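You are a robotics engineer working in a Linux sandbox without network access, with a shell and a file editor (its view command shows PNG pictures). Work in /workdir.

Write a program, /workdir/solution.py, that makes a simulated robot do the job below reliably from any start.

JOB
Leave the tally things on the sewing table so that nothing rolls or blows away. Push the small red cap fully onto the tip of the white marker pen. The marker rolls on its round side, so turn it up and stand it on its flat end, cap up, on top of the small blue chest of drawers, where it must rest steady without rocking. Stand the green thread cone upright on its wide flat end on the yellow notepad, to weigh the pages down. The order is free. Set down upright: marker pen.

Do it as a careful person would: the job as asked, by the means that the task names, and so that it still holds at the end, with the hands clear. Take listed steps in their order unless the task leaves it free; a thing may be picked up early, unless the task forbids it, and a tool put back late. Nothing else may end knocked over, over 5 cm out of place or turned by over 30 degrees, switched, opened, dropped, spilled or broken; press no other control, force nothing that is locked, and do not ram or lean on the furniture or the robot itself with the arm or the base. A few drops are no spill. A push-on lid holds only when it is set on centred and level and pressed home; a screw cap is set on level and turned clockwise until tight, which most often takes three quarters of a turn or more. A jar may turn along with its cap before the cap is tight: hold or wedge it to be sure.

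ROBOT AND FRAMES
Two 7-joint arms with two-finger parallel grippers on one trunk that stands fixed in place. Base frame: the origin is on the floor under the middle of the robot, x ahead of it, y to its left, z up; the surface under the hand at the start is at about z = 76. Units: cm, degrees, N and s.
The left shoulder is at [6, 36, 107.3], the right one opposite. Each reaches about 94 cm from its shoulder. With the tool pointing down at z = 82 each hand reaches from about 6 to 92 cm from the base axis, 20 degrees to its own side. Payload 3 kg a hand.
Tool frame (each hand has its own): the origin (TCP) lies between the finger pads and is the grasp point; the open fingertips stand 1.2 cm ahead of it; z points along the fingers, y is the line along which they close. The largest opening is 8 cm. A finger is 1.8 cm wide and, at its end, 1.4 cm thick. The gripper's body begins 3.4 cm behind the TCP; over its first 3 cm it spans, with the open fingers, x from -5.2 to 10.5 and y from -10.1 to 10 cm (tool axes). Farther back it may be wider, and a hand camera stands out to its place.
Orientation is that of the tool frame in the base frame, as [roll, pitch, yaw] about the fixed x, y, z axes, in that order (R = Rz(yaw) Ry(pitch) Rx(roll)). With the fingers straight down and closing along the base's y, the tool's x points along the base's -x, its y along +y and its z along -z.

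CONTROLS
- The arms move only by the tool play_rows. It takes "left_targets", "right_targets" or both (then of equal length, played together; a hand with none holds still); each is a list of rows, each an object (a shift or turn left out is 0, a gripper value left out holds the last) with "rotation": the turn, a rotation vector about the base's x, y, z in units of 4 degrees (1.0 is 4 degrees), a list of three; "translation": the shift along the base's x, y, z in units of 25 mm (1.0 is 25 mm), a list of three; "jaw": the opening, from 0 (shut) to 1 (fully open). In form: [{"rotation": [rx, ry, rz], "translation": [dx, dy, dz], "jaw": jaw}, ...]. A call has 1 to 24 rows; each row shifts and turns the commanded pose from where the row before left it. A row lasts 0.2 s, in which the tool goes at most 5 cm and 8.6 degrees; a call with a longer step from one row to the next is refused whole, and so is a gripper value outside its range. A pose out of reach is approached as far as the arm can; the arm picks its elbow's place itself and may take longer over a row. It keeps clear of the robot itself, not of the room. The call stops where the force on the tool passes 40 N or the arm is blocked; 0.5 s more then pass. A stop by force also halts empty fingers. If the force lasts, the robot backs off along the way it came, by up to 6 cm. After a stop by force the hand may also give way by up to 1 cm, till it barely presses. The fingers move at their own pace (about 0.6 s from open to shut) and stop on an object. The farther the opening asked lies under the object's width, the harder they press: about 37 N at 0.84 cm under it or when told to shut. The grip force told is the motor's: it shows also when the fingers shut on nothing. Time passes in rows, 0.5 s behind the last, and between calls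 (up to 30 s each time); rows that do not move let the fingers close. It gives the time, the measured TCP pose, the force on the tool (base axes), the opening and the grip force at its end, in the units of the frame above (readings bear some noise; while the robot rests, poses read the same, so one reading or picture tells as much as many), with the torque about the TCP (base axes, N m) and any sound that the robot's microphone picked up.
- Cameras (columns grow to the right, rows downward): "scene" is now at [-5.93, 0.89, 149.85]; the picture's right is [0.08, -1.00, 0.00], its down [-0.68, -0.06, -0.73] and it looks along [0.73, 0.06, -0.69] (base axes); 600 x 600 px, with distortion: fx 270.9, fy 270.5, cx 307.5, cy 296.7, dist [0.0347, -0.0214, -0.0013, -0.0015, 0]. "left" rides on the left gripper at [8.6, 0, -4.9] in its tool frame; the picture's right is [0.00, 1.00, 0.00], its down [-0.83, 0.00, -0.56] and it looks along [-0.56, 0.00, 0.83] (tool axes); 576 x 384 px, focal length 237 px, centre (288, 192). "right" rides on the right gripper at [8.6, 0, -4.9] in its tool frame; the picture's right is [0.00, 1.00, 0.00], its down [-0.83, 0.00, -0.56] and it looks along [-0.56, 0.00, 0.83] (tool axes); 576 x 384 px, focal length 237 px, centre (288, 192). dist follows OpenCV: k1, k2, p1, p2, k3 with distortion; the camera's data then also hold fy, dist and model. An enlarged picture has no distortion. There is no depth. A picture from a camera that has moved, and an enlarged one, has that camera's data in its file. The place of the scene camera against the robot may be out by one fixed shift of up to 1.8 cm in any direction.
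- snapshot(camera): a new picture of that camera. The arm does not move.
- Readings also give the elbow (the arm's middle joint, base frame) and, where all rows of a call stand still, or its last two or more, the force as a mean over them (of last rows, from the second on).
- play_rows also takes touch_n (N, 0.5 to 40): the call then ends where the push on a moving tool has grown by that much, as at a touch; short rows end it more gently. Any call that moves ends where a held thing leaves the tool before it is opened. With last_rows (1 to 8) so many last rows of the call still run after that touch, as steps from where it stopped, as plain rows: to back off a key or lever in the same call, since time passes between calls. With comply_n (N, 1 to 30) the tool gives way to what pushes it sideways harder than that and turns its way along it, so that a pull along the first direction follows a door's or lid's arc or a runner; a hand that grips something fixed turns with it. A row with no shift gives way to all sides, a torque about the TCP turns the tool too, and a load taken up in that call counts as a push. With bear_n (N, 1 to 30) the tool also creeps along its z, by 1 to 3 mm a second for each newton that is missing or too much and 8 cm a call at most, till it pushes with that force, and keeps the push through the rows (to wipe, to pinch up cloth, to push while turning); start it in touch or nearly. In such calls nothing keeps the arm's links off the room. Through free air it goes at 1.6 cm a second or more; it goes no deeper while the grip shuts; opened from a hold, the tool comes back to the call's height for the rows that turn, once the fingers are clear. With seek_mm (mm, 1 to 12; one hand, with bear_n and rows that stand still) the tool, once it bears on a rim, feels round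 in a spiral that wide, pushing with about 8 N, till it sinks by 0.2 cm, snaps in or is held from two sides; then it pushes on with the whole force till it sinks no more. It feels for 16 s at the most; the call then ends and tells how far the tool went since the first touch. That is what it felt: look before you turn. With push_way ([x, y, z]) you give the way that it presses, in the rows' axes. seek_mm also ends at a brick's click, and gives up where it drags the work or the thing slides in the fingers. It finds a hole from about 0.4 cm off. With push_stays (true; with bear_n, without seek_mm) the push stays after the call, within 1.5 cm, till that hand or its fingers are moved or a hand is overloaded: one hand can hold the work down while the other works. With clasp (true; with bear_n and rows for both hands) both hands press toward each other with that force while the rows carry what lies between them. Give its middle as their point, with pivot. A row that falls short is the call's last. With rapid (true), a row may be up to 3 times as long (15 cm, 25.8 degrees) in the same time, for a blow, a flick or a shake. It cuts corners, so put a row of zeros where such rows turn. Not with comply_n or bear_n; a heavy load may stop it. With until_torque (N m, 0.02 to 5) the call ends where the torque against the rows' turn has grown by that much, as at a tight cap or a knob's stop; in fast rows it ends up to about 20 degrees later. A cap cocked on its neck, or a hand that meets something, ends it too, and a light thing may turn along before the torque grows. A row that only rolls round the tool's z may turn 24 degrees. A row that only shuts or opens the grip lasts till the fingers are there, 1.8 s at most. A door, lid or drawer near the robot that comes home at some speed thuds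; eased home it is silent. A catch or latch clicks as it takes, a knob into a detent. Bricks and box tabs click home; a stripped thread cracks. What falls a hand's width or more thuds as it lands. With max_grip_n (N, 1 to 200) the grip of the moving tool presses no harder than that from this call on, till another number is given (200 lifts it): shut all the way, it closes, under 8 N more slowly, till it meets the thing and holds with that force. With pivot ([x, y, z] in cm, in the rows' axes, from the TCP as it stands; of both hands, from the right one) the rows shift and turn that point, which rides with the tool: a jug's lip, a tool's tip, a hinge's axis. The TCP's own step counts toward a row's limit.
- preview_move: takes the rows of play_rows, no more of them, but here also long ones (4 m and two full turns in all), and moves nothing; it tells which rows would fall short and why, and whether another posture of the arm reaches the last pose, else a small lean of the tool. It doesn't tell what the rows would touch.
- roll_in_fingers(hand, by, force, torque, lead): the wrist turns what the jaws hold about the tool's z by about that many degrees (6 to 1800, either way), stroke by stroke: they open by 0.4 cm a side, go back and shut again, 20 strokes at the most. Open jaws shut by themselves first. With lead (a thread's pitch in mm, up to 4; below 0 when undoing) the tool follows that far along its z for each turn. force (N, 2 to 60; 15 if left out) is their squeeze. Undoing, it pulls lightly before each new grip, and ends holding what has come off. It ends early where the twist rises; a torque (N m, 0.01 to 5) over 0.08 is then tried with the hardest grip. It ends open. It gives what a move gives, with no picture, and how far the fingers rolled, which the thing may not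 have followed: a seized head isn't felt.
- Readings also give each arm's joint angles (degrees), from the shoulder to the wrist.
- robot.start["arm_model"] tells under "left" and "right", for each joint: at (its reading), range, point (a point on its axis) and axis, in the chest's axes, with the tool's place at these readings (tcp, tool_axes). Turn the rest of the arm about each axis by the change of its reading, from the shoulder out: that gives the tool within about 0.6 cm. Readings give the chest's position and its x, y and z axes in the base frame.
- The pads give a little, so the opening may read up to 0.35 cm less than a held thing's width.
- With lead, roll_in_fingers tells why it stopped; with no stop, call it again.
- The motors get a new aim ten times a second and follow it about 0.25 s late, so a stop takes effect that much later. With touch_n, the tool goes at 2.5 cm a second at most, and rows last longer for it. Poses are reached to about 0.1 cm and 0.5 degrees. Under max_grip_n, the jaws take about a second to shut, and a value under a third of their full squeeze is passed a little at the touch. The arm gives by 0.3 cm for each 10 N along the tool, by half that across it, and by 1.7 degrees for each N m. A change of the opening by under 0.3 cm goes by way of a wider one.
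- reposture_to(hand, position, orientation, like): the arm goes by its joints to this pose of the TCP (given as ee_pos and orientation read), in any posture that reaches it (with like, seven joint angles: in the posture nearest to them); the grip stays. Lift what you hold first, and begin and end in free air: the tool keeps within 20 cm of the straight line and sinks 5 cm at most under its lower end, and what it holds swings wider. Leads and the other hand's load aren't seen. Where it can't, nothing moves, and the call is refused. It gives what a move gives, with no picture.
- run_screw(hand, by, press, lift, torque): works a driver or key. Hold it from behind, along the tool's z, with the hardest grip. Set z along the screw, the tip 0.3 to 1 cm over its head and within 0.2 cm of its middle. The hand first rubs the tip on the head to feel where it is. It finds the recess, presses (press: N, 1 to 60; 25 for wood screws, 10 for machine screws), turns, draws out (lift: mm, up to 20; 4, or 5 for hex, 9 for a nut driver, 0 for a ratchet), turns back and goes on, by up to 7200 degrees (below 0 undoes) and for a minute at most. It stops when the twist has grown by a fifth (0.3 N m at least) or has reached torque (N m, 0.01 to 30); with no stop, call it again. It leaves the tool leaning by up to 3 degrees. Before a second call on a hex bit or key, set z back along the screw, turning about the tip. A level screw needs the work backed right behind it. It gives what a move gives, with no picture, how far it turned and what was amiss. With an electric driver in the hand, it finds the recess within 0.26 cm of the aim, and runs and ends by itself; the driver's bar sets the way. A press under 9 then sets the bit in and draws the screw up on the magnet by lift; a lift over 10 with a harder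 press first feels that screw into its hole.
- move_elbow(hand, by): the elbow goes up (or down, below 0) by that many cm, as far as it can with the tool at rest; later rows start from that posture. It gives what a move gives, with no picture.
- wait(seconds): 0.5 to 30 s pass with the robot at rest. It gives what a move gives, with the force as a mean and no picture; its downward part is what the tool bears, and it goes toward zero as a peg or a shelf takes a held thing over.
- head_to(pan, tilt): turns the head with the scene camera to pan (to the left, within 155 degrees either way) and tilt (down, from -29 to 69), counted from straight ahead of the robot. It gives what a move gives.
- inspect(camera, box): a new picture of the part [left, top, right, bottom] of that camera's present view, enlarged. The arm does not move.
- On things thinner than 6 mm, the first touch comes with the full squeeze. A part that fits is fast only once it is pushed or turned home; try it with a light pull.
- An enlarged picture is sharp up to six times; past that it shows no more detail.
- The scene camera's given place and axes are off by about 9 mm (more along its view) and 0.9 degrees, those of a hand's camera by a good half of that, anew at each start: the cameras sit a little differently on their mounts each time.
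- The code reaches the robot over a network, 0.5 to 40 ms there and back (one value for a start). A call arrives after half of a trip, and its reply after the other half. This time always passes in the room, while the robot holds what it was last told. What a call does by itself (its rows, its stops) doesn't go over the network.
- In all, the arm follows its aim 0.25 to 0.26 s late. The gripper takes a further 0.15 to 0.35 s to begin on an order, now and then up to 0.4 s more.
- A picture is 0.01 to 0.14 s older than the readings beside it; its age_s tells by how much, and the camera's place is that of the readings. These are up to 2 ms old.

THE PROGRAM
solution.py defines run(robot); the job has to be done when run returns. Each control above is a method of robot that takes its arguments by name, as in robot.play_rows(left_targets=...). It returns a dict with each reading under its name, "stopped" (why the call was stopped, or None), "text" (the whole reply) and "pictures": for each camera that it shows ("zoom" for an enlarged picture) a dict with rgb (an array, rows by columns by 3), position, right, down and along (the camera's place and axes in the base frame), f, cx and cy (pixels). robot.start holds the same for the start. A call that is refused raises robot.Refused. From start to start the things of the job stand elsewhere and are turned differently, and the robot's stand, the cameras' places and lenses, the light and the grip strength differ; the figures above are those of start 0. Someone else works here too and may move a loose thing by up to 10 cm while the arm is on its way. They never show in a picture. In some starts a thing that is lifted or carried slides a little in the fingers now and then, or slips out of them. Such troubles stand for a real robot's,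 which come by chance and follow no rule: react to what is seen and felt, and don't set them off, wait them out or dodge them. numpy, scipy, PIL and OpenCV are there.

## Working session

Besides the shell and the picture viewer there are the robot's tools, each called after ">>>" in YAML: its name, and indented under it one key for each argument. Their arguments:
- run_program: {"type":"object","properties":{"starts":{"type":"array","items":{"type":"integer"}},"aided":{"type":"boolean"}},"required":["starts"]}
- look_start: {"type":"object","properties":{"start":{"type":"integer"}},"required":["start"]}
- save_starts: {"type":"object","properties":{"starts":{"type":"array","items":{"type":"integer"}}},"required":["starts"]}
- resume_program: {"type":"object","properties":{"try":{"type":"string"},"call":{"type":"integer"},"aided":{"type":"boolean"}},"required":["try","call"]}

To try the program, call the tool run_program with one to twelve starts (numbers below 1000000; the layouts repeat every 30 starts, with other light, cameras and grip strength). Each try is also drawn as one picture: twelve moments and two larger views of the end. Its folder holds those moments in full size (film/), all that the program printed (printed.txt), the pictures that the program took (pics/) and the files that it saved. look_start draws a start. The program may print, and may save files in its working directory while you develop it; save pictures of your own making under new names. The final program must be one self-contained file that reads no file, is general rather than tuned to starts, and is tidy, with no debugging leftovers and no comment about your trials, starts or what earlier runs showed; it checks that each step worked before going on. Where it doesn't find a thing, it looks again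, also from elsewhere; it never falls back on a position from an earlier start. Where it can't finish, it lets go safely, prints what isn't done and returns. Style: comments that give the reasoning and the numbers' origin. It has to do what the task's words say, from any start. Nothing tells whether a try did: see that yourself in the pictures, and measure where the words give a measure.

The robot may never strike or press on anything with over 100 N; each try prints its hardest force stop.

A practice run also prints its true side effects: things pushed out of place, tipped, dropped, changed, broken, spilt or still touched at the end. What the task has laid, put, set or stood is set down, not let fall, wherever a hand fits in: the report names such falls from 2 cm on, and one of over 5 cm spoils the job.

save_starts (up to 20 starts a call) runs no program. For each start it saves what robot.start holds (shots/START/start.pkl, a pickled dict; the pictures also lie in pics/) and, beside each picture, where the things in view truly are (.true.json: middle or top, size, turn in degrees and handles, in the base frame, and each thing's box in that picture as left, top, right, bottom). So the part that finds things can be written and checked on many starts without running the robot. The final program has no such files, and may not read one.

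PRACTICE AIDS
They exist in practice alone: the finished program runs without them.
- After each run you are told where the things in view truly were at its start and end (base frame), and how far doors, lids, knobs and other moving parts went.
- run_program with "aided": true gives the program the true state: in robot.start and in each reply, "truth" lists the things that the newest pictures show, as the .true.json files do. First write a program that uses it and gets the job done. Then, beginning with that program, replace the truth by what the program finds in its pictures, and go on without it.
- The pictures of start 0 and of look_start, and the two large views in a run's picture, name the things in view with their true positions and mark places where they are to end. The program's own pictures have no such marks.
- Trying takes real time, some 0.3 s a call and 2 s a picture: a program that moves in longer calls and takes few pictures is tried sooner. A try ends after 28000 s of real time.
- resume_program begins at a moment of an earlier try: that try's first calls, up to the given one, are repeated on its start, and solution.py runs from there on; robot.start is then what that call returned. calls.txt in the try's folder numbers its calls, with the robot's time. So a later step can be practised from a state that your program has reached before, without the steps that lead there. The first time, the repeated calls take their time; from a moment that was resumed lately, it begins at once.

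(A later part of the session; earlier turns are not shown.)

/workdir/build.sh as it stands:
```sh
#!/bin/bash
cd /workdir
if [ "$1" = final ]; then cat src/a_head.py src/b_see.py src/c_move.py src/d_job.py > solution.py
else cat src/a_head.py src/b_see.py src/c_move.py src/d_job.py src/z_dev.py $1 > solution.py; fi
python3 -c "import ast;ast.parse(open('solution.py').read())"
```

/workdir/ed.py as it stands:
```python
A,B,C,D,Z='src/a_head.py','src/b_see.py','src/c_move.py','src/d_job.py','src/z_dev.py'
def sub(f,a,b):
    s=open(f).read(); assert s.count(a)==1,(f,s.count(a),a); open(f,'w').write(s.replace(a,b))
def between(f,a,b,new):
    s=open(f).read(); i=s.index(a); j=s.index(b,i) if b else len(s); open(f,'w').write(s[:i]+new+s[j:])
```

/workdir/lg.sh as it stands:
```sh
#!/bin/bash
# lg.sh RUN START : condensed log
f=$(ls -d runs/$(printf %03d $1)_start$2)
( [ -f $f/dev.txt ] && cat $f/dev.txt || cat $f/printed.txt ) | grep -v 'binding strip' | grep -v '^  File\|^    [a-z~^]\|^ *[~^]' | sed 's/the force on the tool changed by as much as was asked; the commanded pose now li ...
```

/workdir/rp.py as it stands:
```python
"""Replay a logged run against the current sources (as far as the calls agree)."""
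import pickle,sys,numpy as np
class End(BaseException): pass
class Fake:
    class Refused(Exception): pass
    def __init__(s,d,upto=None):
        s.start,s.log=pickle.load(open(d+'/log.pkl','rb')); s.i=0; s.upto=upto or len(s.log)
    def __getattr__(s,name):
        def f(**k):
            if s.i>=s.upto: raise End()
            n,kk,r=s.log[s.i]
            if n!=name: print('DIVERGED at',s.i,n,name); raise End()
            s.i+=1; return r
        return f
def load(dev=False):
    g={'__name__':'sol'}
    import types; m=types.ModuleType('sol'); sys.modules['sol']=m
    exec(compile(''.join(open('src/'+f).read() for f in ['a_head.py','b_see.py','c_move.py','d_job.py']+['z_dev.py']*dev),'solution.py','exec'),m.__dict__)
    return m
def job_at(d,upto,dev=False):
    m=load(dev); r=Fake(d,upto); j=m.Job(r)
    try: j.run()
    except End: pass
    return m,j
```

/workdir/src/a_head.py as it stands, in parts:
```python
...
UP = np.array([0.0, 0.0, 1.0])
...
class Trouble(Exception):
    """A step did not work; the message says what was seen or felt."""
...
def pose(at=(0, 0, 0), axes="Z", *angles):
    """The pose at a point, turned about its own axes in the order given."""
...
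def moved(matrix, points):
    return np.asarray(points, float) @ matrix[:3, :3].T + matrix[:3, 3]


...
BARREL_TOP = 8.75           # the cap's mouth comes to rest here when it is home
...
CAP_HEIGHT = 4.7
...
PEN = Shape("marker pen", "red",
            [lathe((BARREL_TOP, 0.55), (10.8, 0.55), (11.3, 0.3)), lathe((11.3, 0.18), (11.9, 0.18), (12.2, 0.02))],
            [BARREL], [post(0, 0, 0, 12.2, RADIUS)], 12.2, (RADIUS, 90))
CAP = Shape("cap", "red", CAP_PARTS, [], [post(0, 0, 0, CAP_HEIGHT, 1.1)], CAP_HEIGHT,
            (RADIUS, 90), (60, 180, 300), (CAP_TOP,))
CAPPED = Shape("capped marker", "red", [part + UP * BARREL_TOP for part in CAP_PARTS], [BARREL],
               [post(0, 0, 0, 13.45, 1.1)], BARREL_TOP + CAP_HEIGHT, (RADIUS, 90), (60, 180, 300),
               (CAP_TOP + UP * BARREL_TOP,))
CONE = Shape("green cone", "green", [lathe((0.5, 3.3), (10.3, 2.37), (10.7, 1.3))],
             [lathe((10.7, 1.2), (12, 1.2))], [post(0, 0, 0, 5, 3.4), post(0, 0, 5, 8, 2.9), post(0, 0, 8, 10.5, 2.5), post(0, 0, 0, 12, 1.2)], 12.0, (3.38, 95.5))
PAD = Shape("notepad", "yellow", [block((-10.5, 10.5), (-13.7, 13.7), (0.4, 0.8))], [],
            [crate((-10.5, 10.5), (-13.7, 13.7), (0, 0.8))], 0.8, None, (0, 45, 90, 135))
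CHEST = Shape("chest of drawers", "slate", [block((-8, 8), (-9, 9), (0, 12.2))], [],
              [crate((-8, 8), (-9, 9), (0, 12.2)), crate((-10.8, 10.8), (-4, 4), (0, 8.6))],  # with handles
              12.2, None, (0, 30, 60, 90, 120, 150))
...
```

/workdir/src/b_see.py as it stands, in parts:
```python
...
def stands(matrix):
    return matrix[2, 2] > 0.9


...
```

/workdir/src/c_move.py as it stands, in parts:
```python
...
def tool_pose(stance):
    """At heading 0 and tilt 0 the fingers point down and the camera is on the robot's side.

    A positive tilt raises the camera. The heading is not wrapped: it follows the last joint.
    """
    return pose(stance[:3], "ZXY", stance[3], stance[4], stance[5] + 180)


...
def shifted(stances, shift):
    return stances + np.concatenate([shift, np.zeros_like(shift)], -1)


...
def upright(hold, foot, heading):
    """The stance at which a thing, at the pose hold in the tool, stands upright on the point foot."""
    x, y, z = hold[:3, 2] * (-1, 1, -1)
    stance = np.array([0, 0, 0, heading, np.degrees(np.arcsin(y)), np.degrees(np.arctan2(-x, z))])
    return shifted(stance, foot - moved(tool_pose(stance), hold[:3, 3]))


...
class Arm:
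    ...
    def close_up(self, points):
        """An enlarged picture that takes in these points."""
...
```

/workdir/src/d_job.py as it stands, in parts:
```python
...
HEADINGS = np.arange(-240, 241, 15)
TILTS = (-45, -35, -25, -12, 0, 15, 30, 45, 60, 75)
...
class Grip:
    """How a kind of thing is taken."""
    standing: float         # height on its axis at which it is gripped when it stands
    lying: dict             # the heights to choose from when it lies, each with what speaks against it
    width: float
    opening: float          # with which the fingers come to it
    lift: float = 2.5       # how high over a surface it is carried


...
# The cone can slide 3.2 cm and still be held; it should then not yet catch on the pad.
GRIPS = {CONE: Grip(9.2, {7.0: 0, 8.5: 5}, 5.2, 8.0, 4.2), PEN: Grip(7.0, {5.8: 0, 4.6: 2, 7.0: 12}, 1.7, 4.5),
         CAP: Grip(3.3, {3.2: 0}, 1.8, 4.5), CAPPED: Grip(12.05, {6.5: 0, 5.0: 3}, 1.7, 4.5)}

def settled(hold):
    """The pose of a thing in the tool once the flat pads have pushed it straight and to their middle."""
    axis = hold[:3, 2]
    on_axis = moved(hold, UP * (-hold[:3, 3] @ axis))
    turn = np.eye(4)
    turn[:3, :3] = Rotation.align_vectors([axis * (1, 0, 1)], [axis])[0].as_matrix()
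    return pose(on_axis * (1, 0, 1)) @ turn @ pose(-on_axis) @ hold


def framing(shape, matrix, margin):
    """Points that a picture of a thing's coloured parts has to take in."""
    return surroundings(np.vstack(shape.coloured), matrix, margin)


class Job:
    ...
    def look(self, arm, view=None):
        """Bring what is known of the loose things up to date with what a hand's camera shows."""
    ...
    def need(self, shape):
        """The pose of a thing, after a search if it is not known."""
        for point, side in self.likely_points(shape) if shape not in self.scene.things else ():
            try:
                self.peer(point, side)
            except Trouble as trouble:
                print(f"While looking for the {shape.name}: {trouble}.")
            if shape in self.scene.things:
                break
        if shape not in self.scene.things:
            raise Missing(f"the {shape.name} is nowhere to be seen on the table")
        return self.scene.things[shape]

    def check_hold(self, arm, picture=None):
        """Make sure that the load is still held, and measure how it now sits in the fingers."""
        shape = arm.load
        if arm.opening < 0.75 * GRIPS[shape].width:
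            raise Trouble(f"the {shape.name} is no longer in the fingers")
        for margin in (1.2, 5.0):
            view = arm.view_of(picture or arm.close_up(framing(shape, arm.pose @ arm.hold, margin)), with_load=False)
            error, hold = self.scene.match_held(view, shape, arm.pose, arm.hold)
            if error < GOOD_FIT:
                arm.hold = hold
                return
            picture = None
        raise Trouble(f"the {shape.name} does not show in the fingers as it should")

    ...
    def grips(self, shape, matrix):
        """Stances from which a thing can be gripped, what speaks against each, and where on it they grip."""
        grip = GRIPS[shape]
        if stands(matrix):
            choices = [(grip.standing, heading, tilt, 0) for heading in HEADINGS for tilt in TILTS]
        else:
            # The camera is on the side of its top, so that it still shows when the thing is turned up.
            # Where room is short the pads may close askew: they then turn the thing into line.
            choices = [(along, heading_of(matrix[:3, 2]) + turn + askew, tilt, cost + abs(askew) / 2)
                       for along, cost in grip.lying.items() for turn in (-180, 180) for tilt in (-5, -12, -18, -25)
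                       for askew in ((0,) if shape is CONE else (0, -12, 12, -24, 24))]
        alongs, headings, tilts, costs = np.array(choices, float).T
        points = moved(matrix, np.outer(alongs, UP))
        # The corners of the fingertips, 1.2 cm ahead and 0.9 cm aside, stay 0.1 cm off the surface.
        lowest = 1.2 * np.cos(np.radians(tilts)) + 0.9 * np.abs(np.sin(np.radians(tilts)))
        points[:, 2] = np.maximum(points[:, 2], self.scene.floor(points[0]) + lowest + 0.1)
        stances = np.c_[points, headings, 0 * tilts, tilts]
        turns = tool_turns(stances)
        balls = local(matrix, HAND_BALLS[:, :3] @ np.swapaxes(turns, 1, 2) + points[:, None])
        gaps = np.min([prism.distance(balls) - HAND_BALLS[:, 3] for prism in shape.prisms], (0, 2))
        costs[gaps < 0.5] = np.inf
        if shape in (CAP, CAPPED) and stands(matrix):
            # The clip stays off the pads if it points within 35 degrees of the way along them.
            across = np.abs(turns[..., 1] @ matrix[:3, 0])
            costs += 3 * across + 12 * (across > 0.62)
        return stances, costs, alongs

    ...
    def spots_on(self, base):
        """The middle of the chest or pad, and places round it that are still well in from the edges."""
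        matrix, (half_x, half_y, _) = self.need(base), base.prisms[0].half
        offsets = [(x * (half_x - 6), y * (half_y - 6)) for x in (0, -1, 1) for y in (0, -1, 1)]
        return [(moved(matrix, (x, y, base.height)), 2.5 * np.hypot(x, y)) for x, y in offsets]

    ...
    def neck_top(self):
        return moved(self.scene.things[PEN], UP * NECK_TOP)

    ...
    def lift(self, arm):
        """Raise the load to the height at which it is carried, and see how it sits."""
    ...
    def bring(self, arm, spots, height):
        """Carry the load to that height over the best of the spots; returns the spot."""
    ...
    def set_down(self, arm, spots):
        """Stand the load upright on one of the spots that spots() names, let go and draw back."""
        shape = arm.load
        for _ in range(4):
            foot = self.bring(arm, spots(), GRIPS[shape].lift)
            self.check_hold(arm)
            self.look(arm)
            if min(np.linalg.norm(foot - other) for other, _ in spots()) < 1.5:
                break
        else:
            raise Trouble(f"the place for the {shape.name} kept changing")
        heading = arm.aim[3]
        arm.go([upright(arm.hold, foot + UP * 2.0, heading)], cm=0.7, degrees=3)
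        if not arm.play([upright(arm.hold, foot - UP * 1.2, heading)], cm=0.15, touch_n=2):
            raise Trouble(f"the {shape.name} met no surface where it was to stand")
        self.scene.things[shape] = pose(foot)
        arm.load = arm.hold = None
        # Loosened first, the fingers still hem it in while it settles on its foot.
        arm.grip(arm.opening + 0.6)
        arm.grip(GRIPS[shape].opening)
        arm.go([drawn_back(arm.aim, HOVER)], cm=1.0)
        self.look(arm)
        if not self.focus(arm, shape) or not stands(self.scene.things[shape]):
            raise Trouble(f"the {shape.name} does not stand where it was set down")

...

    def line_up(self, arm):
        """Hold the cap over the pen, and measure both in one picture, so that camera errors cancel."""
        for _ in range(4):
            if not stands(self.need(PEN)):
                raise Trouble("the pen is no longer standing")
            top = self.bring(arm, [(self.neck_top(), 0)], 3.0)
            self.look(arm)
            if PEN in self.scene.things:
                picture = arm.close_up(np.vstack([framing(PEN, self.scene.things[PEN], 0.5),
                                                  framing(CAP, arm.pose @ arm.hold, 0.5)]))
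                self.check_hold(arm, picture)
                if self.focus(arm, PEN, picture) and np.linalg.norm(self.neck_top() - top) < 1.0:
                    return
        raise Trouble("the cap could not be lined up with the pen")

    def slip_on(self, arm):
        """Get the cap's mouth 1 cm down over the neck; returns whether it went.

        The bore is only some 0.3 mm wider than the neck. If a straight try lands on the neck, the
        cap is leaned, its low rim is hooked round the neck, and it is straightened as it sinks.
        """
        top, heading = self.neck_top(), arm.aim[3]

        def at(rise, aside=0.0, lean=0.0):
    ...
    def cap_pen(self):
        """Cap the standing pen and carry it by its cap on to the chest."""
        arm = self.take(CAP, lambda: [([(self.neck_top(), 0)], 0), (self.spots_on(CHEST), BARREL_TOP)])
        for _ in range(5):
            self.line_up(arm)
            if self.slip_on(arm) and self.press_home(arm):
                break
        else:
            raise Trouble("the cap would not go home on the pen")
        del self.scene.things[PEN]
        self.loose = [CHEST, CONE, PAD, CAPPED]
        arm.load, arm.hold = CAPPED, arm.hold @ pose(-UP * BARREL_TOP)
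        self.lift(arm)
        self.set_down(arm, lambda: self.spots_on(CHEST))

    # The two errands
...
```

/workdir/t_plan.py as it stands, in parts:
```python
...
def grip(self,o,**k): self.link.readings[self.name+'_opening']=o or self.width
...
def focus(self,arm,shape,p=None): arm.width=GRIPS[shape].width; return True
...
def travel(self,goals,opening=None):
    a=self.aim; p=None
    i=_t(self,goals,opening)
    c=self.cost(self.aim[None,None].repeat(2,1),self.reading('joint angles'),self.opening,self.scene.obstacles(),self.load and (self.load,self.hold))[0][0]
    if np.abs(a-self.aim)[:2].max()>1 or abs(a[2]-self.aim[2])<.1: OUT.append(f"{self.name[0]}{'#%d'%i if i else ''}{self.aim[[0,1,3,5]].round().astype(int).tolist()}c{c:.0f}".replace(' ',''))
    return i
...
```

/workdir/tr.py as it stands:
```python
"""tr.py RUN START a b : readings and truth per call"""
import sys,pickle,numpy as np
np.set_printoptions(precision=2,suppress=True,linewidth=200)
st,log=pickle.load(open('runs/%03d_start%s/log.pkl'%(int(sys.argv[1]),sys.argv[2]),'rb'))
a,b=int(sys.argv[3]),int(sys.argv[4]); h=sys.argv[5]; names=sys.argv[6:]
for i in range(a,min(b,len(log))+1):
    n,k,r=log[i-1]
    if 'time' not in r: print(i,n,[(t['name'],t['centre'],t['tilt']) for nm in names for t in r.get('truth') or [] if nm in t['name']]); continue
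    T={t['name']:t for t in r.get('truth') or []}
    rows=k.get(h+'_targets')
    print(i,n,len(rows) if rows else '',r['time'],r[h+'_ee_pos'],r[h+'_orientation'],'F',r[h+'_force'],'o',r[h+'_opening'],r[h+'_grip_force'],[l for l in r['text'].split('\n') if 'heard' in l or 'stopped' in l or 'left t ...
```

View /workdir/pics/show_a.png

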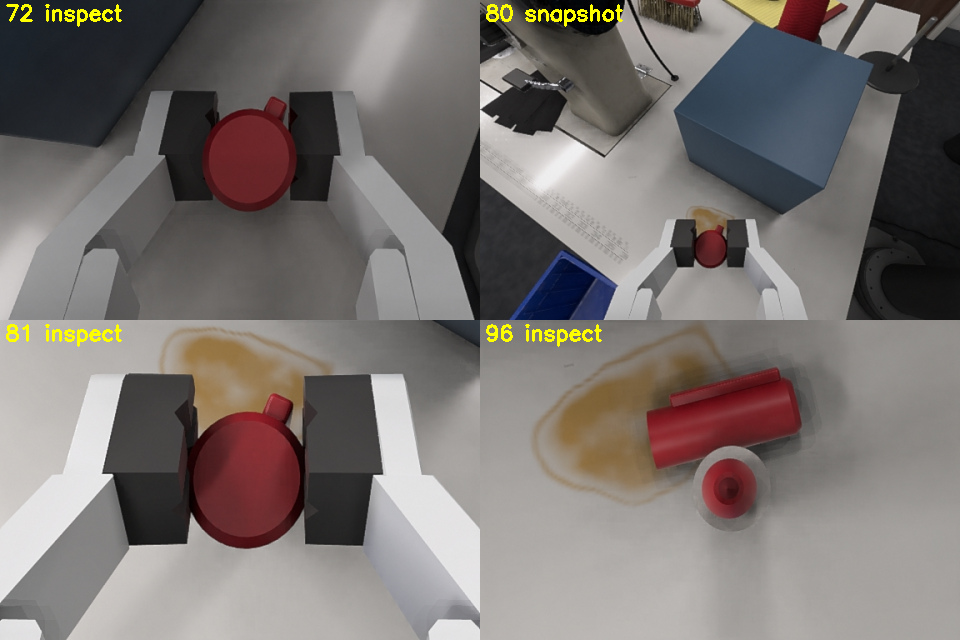

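View /workdir/pics/show.png

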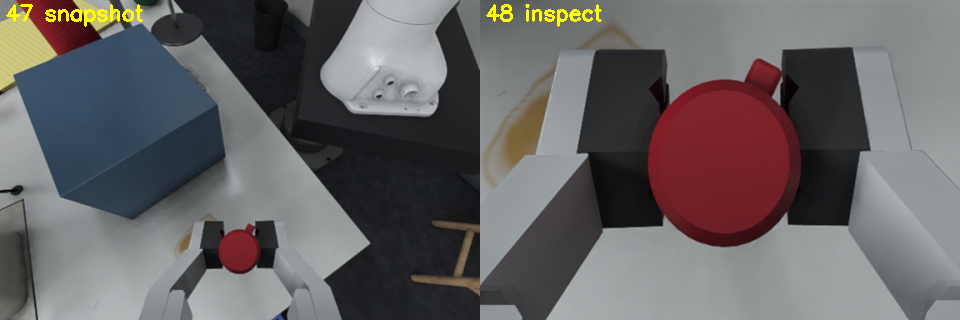

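```bash
cd /workdir && cp -r src src_bak2 && ls runs/017_start3 runs/017_start5 && cat runs/017_start5/printed.txt | tail -5 | cut -c1-200; ./lg.sh 17 5 150 | grep -n '>>\|take\|set_down\|plan' | sed -n 8,50p
```

```text
runs/017_start3:
calls.txt
dev.txt
film
film.png
log.pkl
pics
printed.txt
solution.py

runs/017_start5:
calls.txt
dev.txt
film
film.png
log.pkl
pics
printed.txt
solution.py
#126 SLIP cap by [ 2.23 -1.8  -1.99] z [68.3, 24.0, 76.9] tilt 90 open 7.95 F 0.2 t=146.8
#127 SLIP cap by [ 2.16 -1.94 -1.96] z [68.3, 24.0, 76.9] tilt 90 open 7.95 F 0.0 t=147.9
#130 SLIP cap by [ 3.83  0.14 -2.28] z [68.3, 24.0, 76.9] tilt 90 open 7.95 F 0.0 t=151.6
#131 SLIP cap by [ 0.66 -0.11 -0.42] z [68.3, 24.0, 76.9] tilt 90 open 7.95 F 0.0 t=153.0
#147 MOVED binding strip [107.7, 16.1, 76.3] None -> [110.5, 16.0, 76.6] None tilt None t=179.6
38:#61 set_down 1.2s 
39: #61 plan 2.1s left cap [(120, 60), (120, 45), (105, 60), (135, 45), (135, 60), (-60, -35)]
43: #64 plan 1.5s left cap [(120, 60), (120, 45), (135, 45), (135, 60), (105, 60), (-60, -35)]
48:#72 take 6.0s 
101:>> Setback: the cap could not be lined up with the pen.
118: #141 plan 2.1s left marker pen [(-103, -18), (-103, -25), (-91, -18), (-103, -18), (-115, -18), (-103, -12)]
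122: #144 plan 2.0s left marker pen [(-104, -18), (-104, -25), (-104, -18), (-92, -18), (-116, -18), (-104, -12)]
127:#152 take 5.4s 
134:#174 set_down 1.7s 
135: #174 plan 0.0s left cap []
136: #174 plan 0.0s right cap []
137:>> Setback: no hand can take the cap where it has to go.
139: #174 plan 0.0s left cap []
140: #174 plan 0.0s right cap []
141:>> Setback: no hand can take the cap where it has to go.
143: #174 plan 0.0s left cap []
144: #174 plan 0.0s right cap []
145:>> Setback: no hand can take the cap where it has to go.
147: #174 plan 0.0s left cap []
148: #174 plan 0.0s right cap []
149:>> Setback: no hand can take the cap where it has to go.
151: #174 plan 0.0s left cap []
152: #174 plan 0.0s right cap []
153:>> Setback: no hand can take the cap where it has to go.
155: #174 plan 0.0s left cap []
156: #174 plan 0.0s right cap []
157:>> Setback: no hand can take the cap where it has to go.
159: #174 plan 0.0s left cap []
160: #174 plan 0.0s right cap []
161:>> Setback: no hand can take the cap where it has to go.
163: #174 plan 0.0s left cap []
164: #174 plan 0.0s right cap []
165:>> Setback: no hand can take the cap where it has to go.
167: #174 plan 0.0s left cap []
168: #174 plan 0.0s right cap []
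169:>> Setback: no hand can take the cap where it has to go.
173: #176 plan 0.0s left cap []
174: #176 plan 0.0s right cap []
175:>> Setback: no hand can take the cap where it has to go.
177: #176 plan 0.0s left cap []
178: #176 plan 0.0s right cap []
179:>> Setback: no hand can take the cap where it has to go.
181: #176 plan 0.0s left cap []
```

```bash
cd /workdir && ./lg.sh 17 5 190 | sed -n 100,137p; python3 tr.py 17 5 174 176 left cap pen; cat t_hold.py | head -50; cat t_plan.py
```

```text
#122 focus 0.2s marker pen False n/a
>> Setback: the cap could not be lined up with the pen.
 #123 check_hold 0.5s cap along 4.72 off [ 0.28 -0.01 0.47] ang 58.8 -0.2 clipy 0.67 open 7.95 [-0.06 1.77 15.76] tilt 0.5/90 at [68.3, 24.0, 76.9]
 #124 SLIP cap by [ 2.31 -1.93 -2.02] z [68.3, 24.0, 76.9] tilt 90 open 7.95 F 0.0 t=144.4
 #125 SLIP cap by [ 2.15 -1.94 -1.99] z [68.3, 24.0, 76.9] tilt 90 open 7.95 F 0.0 t=145.5
 #126 MOVED marker pen [68.4, 26.2, 82.1] -112.0 -> [69.4, 32.7, 76.9] 167.0 tilt 90 t=146.8
 #126 SLIP cap by [ 2.23 -1.8 -1.99] z [68.3, 24.0, 76.9] tilt 90 open 7.95 F 0.2 t=146.8
 #127 SLIP cap by [ 2.16 -1.94 -1.96] z [68.3, 24.0, 76.9] tilt 90 open 7.95 F 0.0 t=147.9
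 #127 travel 0.0s left #0 [60.66 26.31 83.22 75. -0.21 58.81] q [-30 40 27 111 42 64 40] t=147.9
 #130 SLIP cap by [ 3.83 0.14 -2.28] z [68.3, 24.0, 76.9] tilt 90 open 7.95 F 0.0 t=151.6
 #131 SLIP cap by [ 0.66 -0.11 -0.42] z [68.3, 24.0, 76.9] tilt 90 open 7.95 F 0.0 t=153.0
 #131 STOP stopped in row 4 (left hand): TOUCH []
 #137 look 0.5s left chest [ 0.02 -0.05] | notep [ 1.14 -0.37] | green [0.05 0.02]
 #137 give_up_load 0.6s 
#137 recover 1.5s 
 #138 travel 0.1s left #0 [ 59.53 25.7 103. 25.5 0. 15. ] q [-20 10 30 112 4 72 34] t=163.4
 #141 look 1.6s left chest [ 0.02 -0.05] | notep [ 1.14 -0.37] | green [0.05 0.02] | cap [-0.01 -0.07 -0.08]L | marke [-0.2 -0.16]L
#141 peer 1.8s 
 #141 plan 2.1s left marker pen [(-103, -18), (-103, -25), (-91, -18), (-103, -18), (-115, -18), (-103, -12)]
 #142 travel 0.1s left #0 [ 69.62 34.36 91. -102.88 0. -18. ] q [ -41 37 44 104 -10 53 -100] t=171.8
 #143 look 0.4s left chest [ 0.02 -0.05] | notep [ 1.14 -0.37] | green [0.05 0.02] | cap [-0.01 -0.07 -0.08]L | marke [-0.2 -0.16]L
 #144 focus 0.2s marker pen True [-0.05 0.] tilt 90.0/90 at [69.4, 32.7, 76.9]
 #144 plan 2.0s left marker pen [(-104, -18), (-104, -25), (-104, -18), (-92, -18), (-116, -18), (-104, -12)]
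 #145 travel 0.0s left #0 [ 69.66 34.58 83.91 -103.7 -0. -17.9 ] q [-39 45 41 103 -15 48 -99] t=176.0
 #146 focus 0.2s marker pen True [-0.01 0.04] tilt 90.0/90 at [69.4, 32.7, 76.9]
 #148 focus 0.2s marker pen True [0.03 0.04] tilt 90.0/90 at [69.4, 32.7, 76.9]
 #152 check_hold 0.1s marker pen along 5.91 off [0.24 0.01 0.69] ang 71.1 -0.2 clipy 0.08 open 1.68 [-0.01 -0.01 -0.06] tilt 89.3/90 at [69.4, 32.8, 79.3]
#152 take 5.4s 
 #165 travel 0.2s left #0 [56.69 30.45 84.41 75. -0.19 71.14] q [-28 39 16 113 50 81 30] t=197.9
 #166 check_hold 0.5s marker pen along 5.99 off [0.38 0.03 0.88] ang 66.7 0.1 clipy 0.10 open 1.65 [-0.04 -0.09 0.02] tilt 4.4/4 at [56.4, 29.8, 84.6]
 #167 look 0.2s left chest [ 0.02 -0.05] | notep [ 1.14 -0.37] | green [0.05 0.02] | cap [-0.01 -0.07 -0.08]L
 #169 STOP stopped in row 15 (left hand): TOUCH []
 #173 look 0.2s left chest [ 0.02 -0.05] | notep [ 1.14 -0.37] | green [0.05 0.02] | cap [-0.01 -0.07 -0.08]L | marke [-0.01 -0.36]
 #174 focus 0.3s marker pen True [ 0.03 -0.09] tilt 0.0/0 at [56.5, 30.1, 82.1]
#174 set_down 1.7s 
 #174 plan 0.0s left cap []
 #174 plan 0.0s right cap []
>> Setback: no hand can take the cap where it has to go.
174 inspect [('marker cap', [68.3, 24.0, 76.9], 90), ('marker pen', [56.5, 30.1, 82.1], 0)]
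175 play_rows 24 214.4 [55.58, 18.66, 106.47] [179.8, 0.0, 179.5] F [-0.5, -0.2, -0.5] o 8.01 0.2 [] [('marker cap', [68.3, 24.0, 76.9], 90), ('marker pen', [56.5, 30.1, 82.1], 0)]
176 snapshot [('marker cap', [68.3, 24.0, 76.9], 90), ('marker pen', [56.5, 30.1, 82.1], 0)]
"""in-hand fits on logged pictures"""
from rp import *
import glob
np.set_printoptions(precision=2,suppress=True,linewidth=200)
m=load(); globals().update({k:v for k,v in m.__dict__.items() if not k.startswith('__')})
N={'marker pen':PEN,'marker cap':CAP,'small parts chest':CHEST,'green thread cone':CONE,'tally pad':PAD}
def true_pose(t,sh):
    M=(pose(t['centre'],'ZY',t['yaw']+90,90) if sh is PEN and t['tilt']>45 else pose(t['centre'],'Z',t['yaw']+90*(sh is CAP)))@pose(-UP*sh.height/2)
    return M@pose((-.2,0,0)) if sh is CAP else M
class Run:
    def __init__(s,d):
        s.r=Fake(d); s.j=Job(s.r); st=s.r.start; P=st['pictures']
        T=find_table([a.view_of(P[a.name]) for a in s.j.arms]+[s.j.scene_view(P['scene'])])
        s.j.scene=Scene(T); s.i=0; s.T={t['name']:t for t in st['truth']}
        for a,o in zip(s.j.arms,s.j.arms[::-1]): a.scene,a.other=s.j.scene,o
    def to(s,i):
        while s.i<i:
            s.n,s.k,s.rep=s.r.log[s.i]; s.j.link.readings.update(s.rep); s.i+=1
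            s.T.update({t['name']:t for t in s.rep.get('truth') or []})
        return s
    def pic(s): return s.rep['pictures'].get('zoom') or s.rep['pictures'][s.k['camera']]
    def arm(s): return s.j.arms[s.k['camera']=='right']
def show(H):
    a=H[:3,2]; s=-H[:3,3]@a
    return f"along {s:.2f} off {moved(H,UP*s)} ang {np.degrees(np.arctan2(a[0],-a[2])):.1f} {np.degrees(np.arcsin(a[1])):.1f}"
if __name__=='__main__':
  for d,name,g,calls in [('016_start3','marker pen',37,(40,42,44)),('016_start5','green thread cone',11,(14,)),('016_start5','green thread cone',27,(30,32)),
     ('016_start4','marker pen',44,(47,49)),('015_start0','marker cap',54,(57,60,68,70)),('016_start4','marker cap',73,(76,79,87,89))]:
    R=Run('runs/'+d).to(g); arm=R.arm(); sh=N[name]
    H=m.settled(np.linalg.inv(arm.pose)@true_pose(R.T[name],sh)); print(d,name,show(H))
    for c in calls:
        R.to(c); e,H=R.j.scene.match_held(arm.view_of(R.pic()),sh,arm.pose,H); M=arm.pose@H; t=R.T[name]
        print('  ',c,'%.3f'%e,show(H),moved(M,UP*sh.height/2)-t['centre'],'tilt %.1f'%np.degrees(np.arccos(M[2,2])),t['tilt'])
"""Planner test with true poses and a kinematic stand-in for the robot."""
from rp import *
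import json,time
np.set_printoptions(precision=0,suppress=True,linewidth=200)
m=load(); globals().update({k:v for k,v in m.__dict__.items() if not k.startswith('__')})
N={'marker pen':PEN,'marker cap':CAP,'small parts chest':CHEST,'green thread cone':CONE,'tally pad':PAD}
class Rb:
    Refused=KeyError
def setup(s):
    d=pickle.load(open(f'shots/{s}/start.pkl','rb')); r=Rb(); r.start=d; j=Job(r)
    th={}
    for c in('left','right','scene'):
        for t in json.load(open(f'shots/{s}/pics/000_{c}.true.json'))['things']: th[t['name']]=t
    yaw=45 if s==14 else 0
    T=pose(np.array(th['marker cap']['centre'])*[1,1,0]+[0,0,76],'Z',yaw)@pose((-6,-19.8,0))
    j.scene=Scene(T)
    for a,o in zip(j.arms,j.arms[::-1]): a.scene,a.other=j.scene,o
    for n,sh in N.items():
        t=th[n]; M=(pose(t['centre'],'ZY',t['yaw']+90,90) if sh is PEN else pose(t['centre'],'Z',t['yaw']+90*(sh is CAP)))@pose(-UP*sh.height/2)
        if sh is CAP: M=M@pose((-.2,0,0))
        j.scene.things[sh]=M
    return j
OUT=[]
def play(self,stances,opening=None,cm=3.,degrees=7.,**o):
    steps=subdivide(np.vstack([self.aim,stances]),2,6)
    q,miss,_=self.chain.follow(self.reading('joint angles')[None],steps[None])
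    self.aim=steps[-1]; T=tool_pose(self.aim); R=self.link.readings
    R[self.name+'_joint angles']=q[0,-1]; R[self.name+'_ee_pos']=T[:3,3]; R[self.name+'_orientation']=Rotation.from_matrix(T[:3,:3]).as_euler('xyz',degrees=True)
    if opening is not None: R[self.name+'_opening']=opening
    if miss.max()>.5: OUT.append('MISS%.1f'%miss.max())
    if o.get('touch_n')==2:
        self.aim=shifted(self.aim,UP*1.2); R[self.name+'_ee_pos']=self.aim[:3]; return 'touch'
def grip(self,o,**k): self.link.readings[self.name+'_opening']=o or self.width
Job.survey=lambda s:None
Arm.play=play; Arm.grip=grip
Job.look=lambda *a:None; Job.check_hold=lambda *a:None; Job.press_home=lambda s,arm:arm.go([shifted(arm.aim,-UP*1.5)]) or True; Arm.close_up=lambda *a:None
def focus(self,arm,shape,p=None): arm.width=GRIPS[shape].width; return True
Job.focus=focus
_t=Arm.travel
def travel(self,goals,opening=None):
    a=self.aim; p=None
    i=_t(self,goals,opening)
    c=self.cost(self.aim[None,None].repeat(2,1),self.reading('joint angles'),self.opening,self.scene.obstacles(),self.load and (self.load,self.hold))[0][0]
    if np.abs(a-self.aim)[:2].max()>1 or abs(a[2]-self.aim[2])<.1: OUT.append(f"{self.name[0]}{'#%d'%i if i else ''}{self.aim[[0,1,3,5]].round().astype(int).tolist()}c{c:.0f}".replace(' ',''))
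    return i
Arm.travel=travel
if __name__=='__main__':
  for s in map(int,sys.argv[1:]) if len(sys.argv)>1 else range(30):
    j=setup(s); OUT.clear(); t0=time.time()
    try:
        OUT.append(str(j.run()))
    except Trouble as e: OUT.append('TROUBLE '+str(e))
    print(s,' '.join(OUT),'%.0fs'%(time.time()-t0),flush=True)
```

```bash
cd /workdir && cat > /tmp/e1.py <<'EOF'
from ed import *
# never search with a load
sub(D, '''        """The pose of a thing, after a search if it is not known."""
        for point, side in''', '''        """The pose of a thing, after a search if it is not known."""
        if shape not in self.scene.things and any(arm.load for arm in self.arms):
            raise Trouble(f"the {shape.name} is out of sight, and a search needs empty hands")
        for point, side in''')
sub(D, "if arm.opening < 0.75 * GRIPS[shape].width:", "if not 0.75 < arm.opening / GRIPS[shape].width < 1.4:")
# grips: several heights for standing things too
between(D, '    standing: float  ', '    width: float', '''    standing: dict          # heights on its axis to choose from when it stands, each with what speaks against it
    lying: dict             # the same when it lies
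''')
between(D, "GRIPS = {CONE", "\n\ndef settled", '''GRIPS = {CONE: Grip({9.2: 0}, {7.0: 0, 8.5: 5}, 5.2, 8.0, 4.2),
         PEN: Grip({7.0: 0}, {5.8: 0, 4.6: 2, 7.0: 12}, 1.7, 4.5),
         CAP: Grip({2.5: 0, 3.3: 5}, {2.5: 0, 3.2: 3}, 1.8, 4.5),
         CAPPED: Grip({11.25: 0}, {6.5: 0, 5.0: 3}, 1.7, 4.5)}
''')
sub(D, "choices = [(grip.standing, heading, tilt, 0) for heading in HEADINGS for tilt in TILTS]",
       "choices = [(along, heading, tilt, cost) for along, cost in grip.standing.items()\n                       for heading in HEADINGS for tilt in TILTS]")
between(D, "    def line_up(self, arm):", "    def slip_on", '''    def line_up(self, arm):
        """Hold the cap over the pen, and measure both in one picture, so that camera errors cancel."""
        for _ in range(4):
            if not stands(self.need(PEN)):
                raise Trouble("the pen is no longer standing")
            top = self.bring(arm, [(self.neck_top(), 0)], 3.0)
            # A tilted hand looks down along the cap, which then hides the neck: it is held just so far
            # beyond the pen that the lines of sight past its clip clear the neck, 2.5 to 5.5 cm under it.
            x, _, z = (tool_pose(upright(arm.hold, np.zeros(3), 0)) @ arm.mount)[:3, 3]
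            hidden_from = min(x - (1.3 + x) * (z + below) / (z - rim) for rim in (0, CAP_HEIGHT) for below in (2.5, 5.5))
            with suppress(Slid):
                arm.travel([shifted(arm.aim, moved(pose((0, 0, 0), "Z", arm.aim[3]), (max(0.6 - hidden_from, 0), 0, 0)))])
            self.look(arm)
            if PEN in self.scene.things:
                picture = arm.close_up(np.vstack([framing(PEN, self.scene.things[PEN], 0.5),
                                                  framing(CAP, arm.pose @ arm.hold, 0.5)]))
                self.check_hold(arm, picture)
                if self.focus(arm, PEN, picture) and np.linalg.norm(self.neck_top() - top) < 1.0:
                    return
        raise Trouble("the cap could not be lined up with the pen")

''')
EOF
python3 /tmp/e1.py && ./build.sh && export OMP_NUM_THREADS=1 && (python3 t_plan.py 0 1 2 3 4 5 6 7 & python3 t_plan.py 8 9 10 11 12 13 14 15; wait) | cut -c1-330
```

```text
8 r[62,-26,-45,45]c1 r[78,-22,-90,45]c2 r[58,-14,0,0]c2 l[60,30,22,-12]c1 l[63,34,90,78]c8 l[57,21,-60,-12]c1 l[63,33,-45,-12]c11 l[63,33,-45,-12]c11 l[76,13,-30,-12]c7 l[52,25,0,0]c0 [] 20s
0 r[58,-30,-45,45]c1 r[77,-28,-105,45]c2 r[57,-20,0,0]c2 l[60,25,34,-18]c1 l[59,29,105,72]c8 l[58,15,60,0]c1 l[59,28,60,0]c11 l[59,28,60,0]c11 l[79,28,0,0]c8 l[54,31,0,0]c0 [] 21s
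9 r[66,-30,-60,45]c1 r[84,-24,-105,45]c2 r[49,-21,0,0]c0 l[65,30,34,-18]c0 l[68,34,90,72]c8 l[63,21,-75,-12]c0 l[68,33,-45,-12]c11 l[68,33,-45,-12]c11 l[85,15,-15,-12]c10 l[51,21,0,0]c0 [] 21s
1 r[58,-31,-45,45]c1 r[82,-22,-105,45]c2 r[61,-29,0,0]c0 l[60,30,34,-18]c1 l[67,32,90,72]c8 l[58,21,-75,-12]c1 l[67,31,-45,-12]c11 l[67,31,-45,-12]c11 l[78,13,-15,-12]c8 l[60,33,0,0]c0 [] 23s
10 r[64,-27,-60,60]c1 r[91,-25,-135,60]c2 r[57,-25,0,0]c0 l[65,30,34,-18]c0 l[74,32,105,72]c8 l[62,21,-60,-12]c0 l[74,31,-45,-12]c11 l[74,31,-45,-12]c11 l[84,12,-15,-12]c9 l[49,24,0,0]c0 [] 20s
2 r[64,-47,-75,60]c1 r[94,-33,-150,60]c3 r[56,-36,0,0]c0 l[65,25,34,-18]c0 l[74,27,105,72]c8 l[63,16,-75,-12]c0 l[74,26,-45,-12]c11 l[74,26,-45,-12]c11 l[81,5,-30,-12]c9 l[51,18,0,0]c0 [] 21s
3 r[63,-29,-45,45]c1 r[78,-18,-90,45]c2 r[60,-18,0,0]c0 l[60,35,34,-18]c1 l[59,39,90,72]c8 l[56,22,-120,30]c0 l[59,38,-60,30]c11 l[60,37,-60,30]c11 l[79,25,-165,30]c8 l[47,28,0,0]c1 [] 24s
11 r[57,-37,-75,60]c1 r[87,-19,-120,60]c2 r[49,-19,0,0]c0 l[59,36,10,-25]c12 l[59,39,90,65]c8 l[53,24,-165,45]c2 l[59,38,-90,45]c11 l[59,36,-90,45]c10 l[74,19,-180,45]c7 l[57,29,0,0]c0 [] 25s
12 r[61,-24,-45,45]c1 r[76,-23,-90,45]c2 r[52,-18,0,0]c0 l[60,35,34,-12]c1 l[59,39,90,78]c8 l[58,25,60,0]c0 l[59,38,75,0]c11 l[59,38,75,0]c11 l[81,35,0,0]c8 l[58,35,0,0]c0 [] 23s
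4 r[57,-21,-75,45]c1 r[75,-29,-120,45]c2 r[53,-21,0,0]c0 l[60,30,34,-18]c1 l[61,34,90,72]c8 l[57,17,-105,30]c1 l[61,33,-45,30]c11 l[62,32,-45,30]c11 l[82,21,-180,30]c8 l[56,28,0,0]c0 [] 25s
5 r[62,-28,-75,60]c1 r[86,-33,-120,60]c2 r[53,-26,0,0]c0 l[62,26,58,-5]c1 l[59,28,90,85]c8 l[53,15,-180,45]c1 l[59,28,-165,45]c12 l[57,28,-165,45]c11 l[70,8,-180,45]c7 l[56,19,0,0]c0 [] 10s
13 r[60,-34,-45,45]c1 r[82,-23,-105,45]c2 r[58,-25,0,0]c0 l[60,30,34,-18]c1 l[61,34,90,72]c8 l[57,21,-60,-12]c1 l[61,33,-60,-12]c11 l[61,33,-60,-12]c11 l[77,14,-15,-12]c8 l[57,30,0,0]c0 [] 19s
6 r[65,-38,-60,45]c1 r[87,-32,-120,45]c2 r[62,-25,0,0]c1 l[64,24,34,-18]c0 l[66,29,90,72]c8 l[62,16,-60,-12]c0 l[66,28,-30,-12]c11 l[66,28,-30,-12]c11 l[83,10,-15,-12]c9 l[49,23,0,0]c0 [] 16s
14 l[18,69,91,-5]c26 l[23,75,120,85]c8 l[18,62,150,60]c9 l[23,74,105,60]c12 l[22,78,105,60]c5 l[39,62,105,60]c9 l#2[7,78,0,0]c21 l[60,17,-75,75]c17 l[52,22,-165,75]c5 l[76,43,-135,75]c5 l#2[7,78,0,0]c19 [] 15s
7 r[57,-28,-75,60]c1 r[77,-36,-120,60]c2 r[60,-29,0,0]c0 l[59,29,105,72]c8 l[58,11,-90,30]c1 l[59,28,-45,30]c11 l[60,27,-45,30]c11 l[80,27,-165,30]c8 l[61,24,0,0]c0 [] 19s
15 r[64,-19,-60,45]c1 r[81,-16,-105,45]c2 r[56,-19,0,0]c0 l[65,35,34,-18]c0 l[66,39,105,72]c8 l[61,22,-120,30]c0 l[66,38,-120,30]c11 l[65,37,-120,30]c11 l[86,27,-165,30]c8 l[50,28,0,0]c1 [] 17s
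```

```bash
cd /workdir && cat > /tmp/e2.py <<'EOF'
from ed import *
sub(D, '''        self.scene.things[shape] = pose(foot)
        arm.load = arm.hold = None
''', '''        self.let_go(arm, foot)

    def let_go(self, arm, foot):
        """Release a load that stands on the point foot, draw back and see that it stays standing."""
        shape = arm.load
        self.scene.things[shape] = pose(foot)
        arm.load = arm.hold = None
''')
sub(D, '''        del self.scene.things[PEN]
        self.loose = [CHEST, CONE, PAD, CAPPED]
        arm.load, arm.hold = CAPPED, arm.hold @ pose(-UP * BARREL_TOP)
        self.lift(arm)
        self.set_down(arm, lambda: self.spots_on(CHEST))
''', '''        foot = self.scene.things.pop(PEN)[:3, 3]
        self.loose = [CHEST, CONE, PAD, CAPPED]
        arm.load, arm.hold = CAPPED, arm.hold @ pose(-UP * BARREL_TOP)
        if arm.aim[2] - foot[2] > CAPPED.height - 1:    # the cap has slid and is barely held: take it anew
            self.let_go(arm, foot)
        else:
            self.lift(arm)
            self.set_down(arm, lambda: self.spots_on(CHEST))
''')
EOF
python3 /tmp/e2.py && ./build.sh
```

```text
(no output)
```

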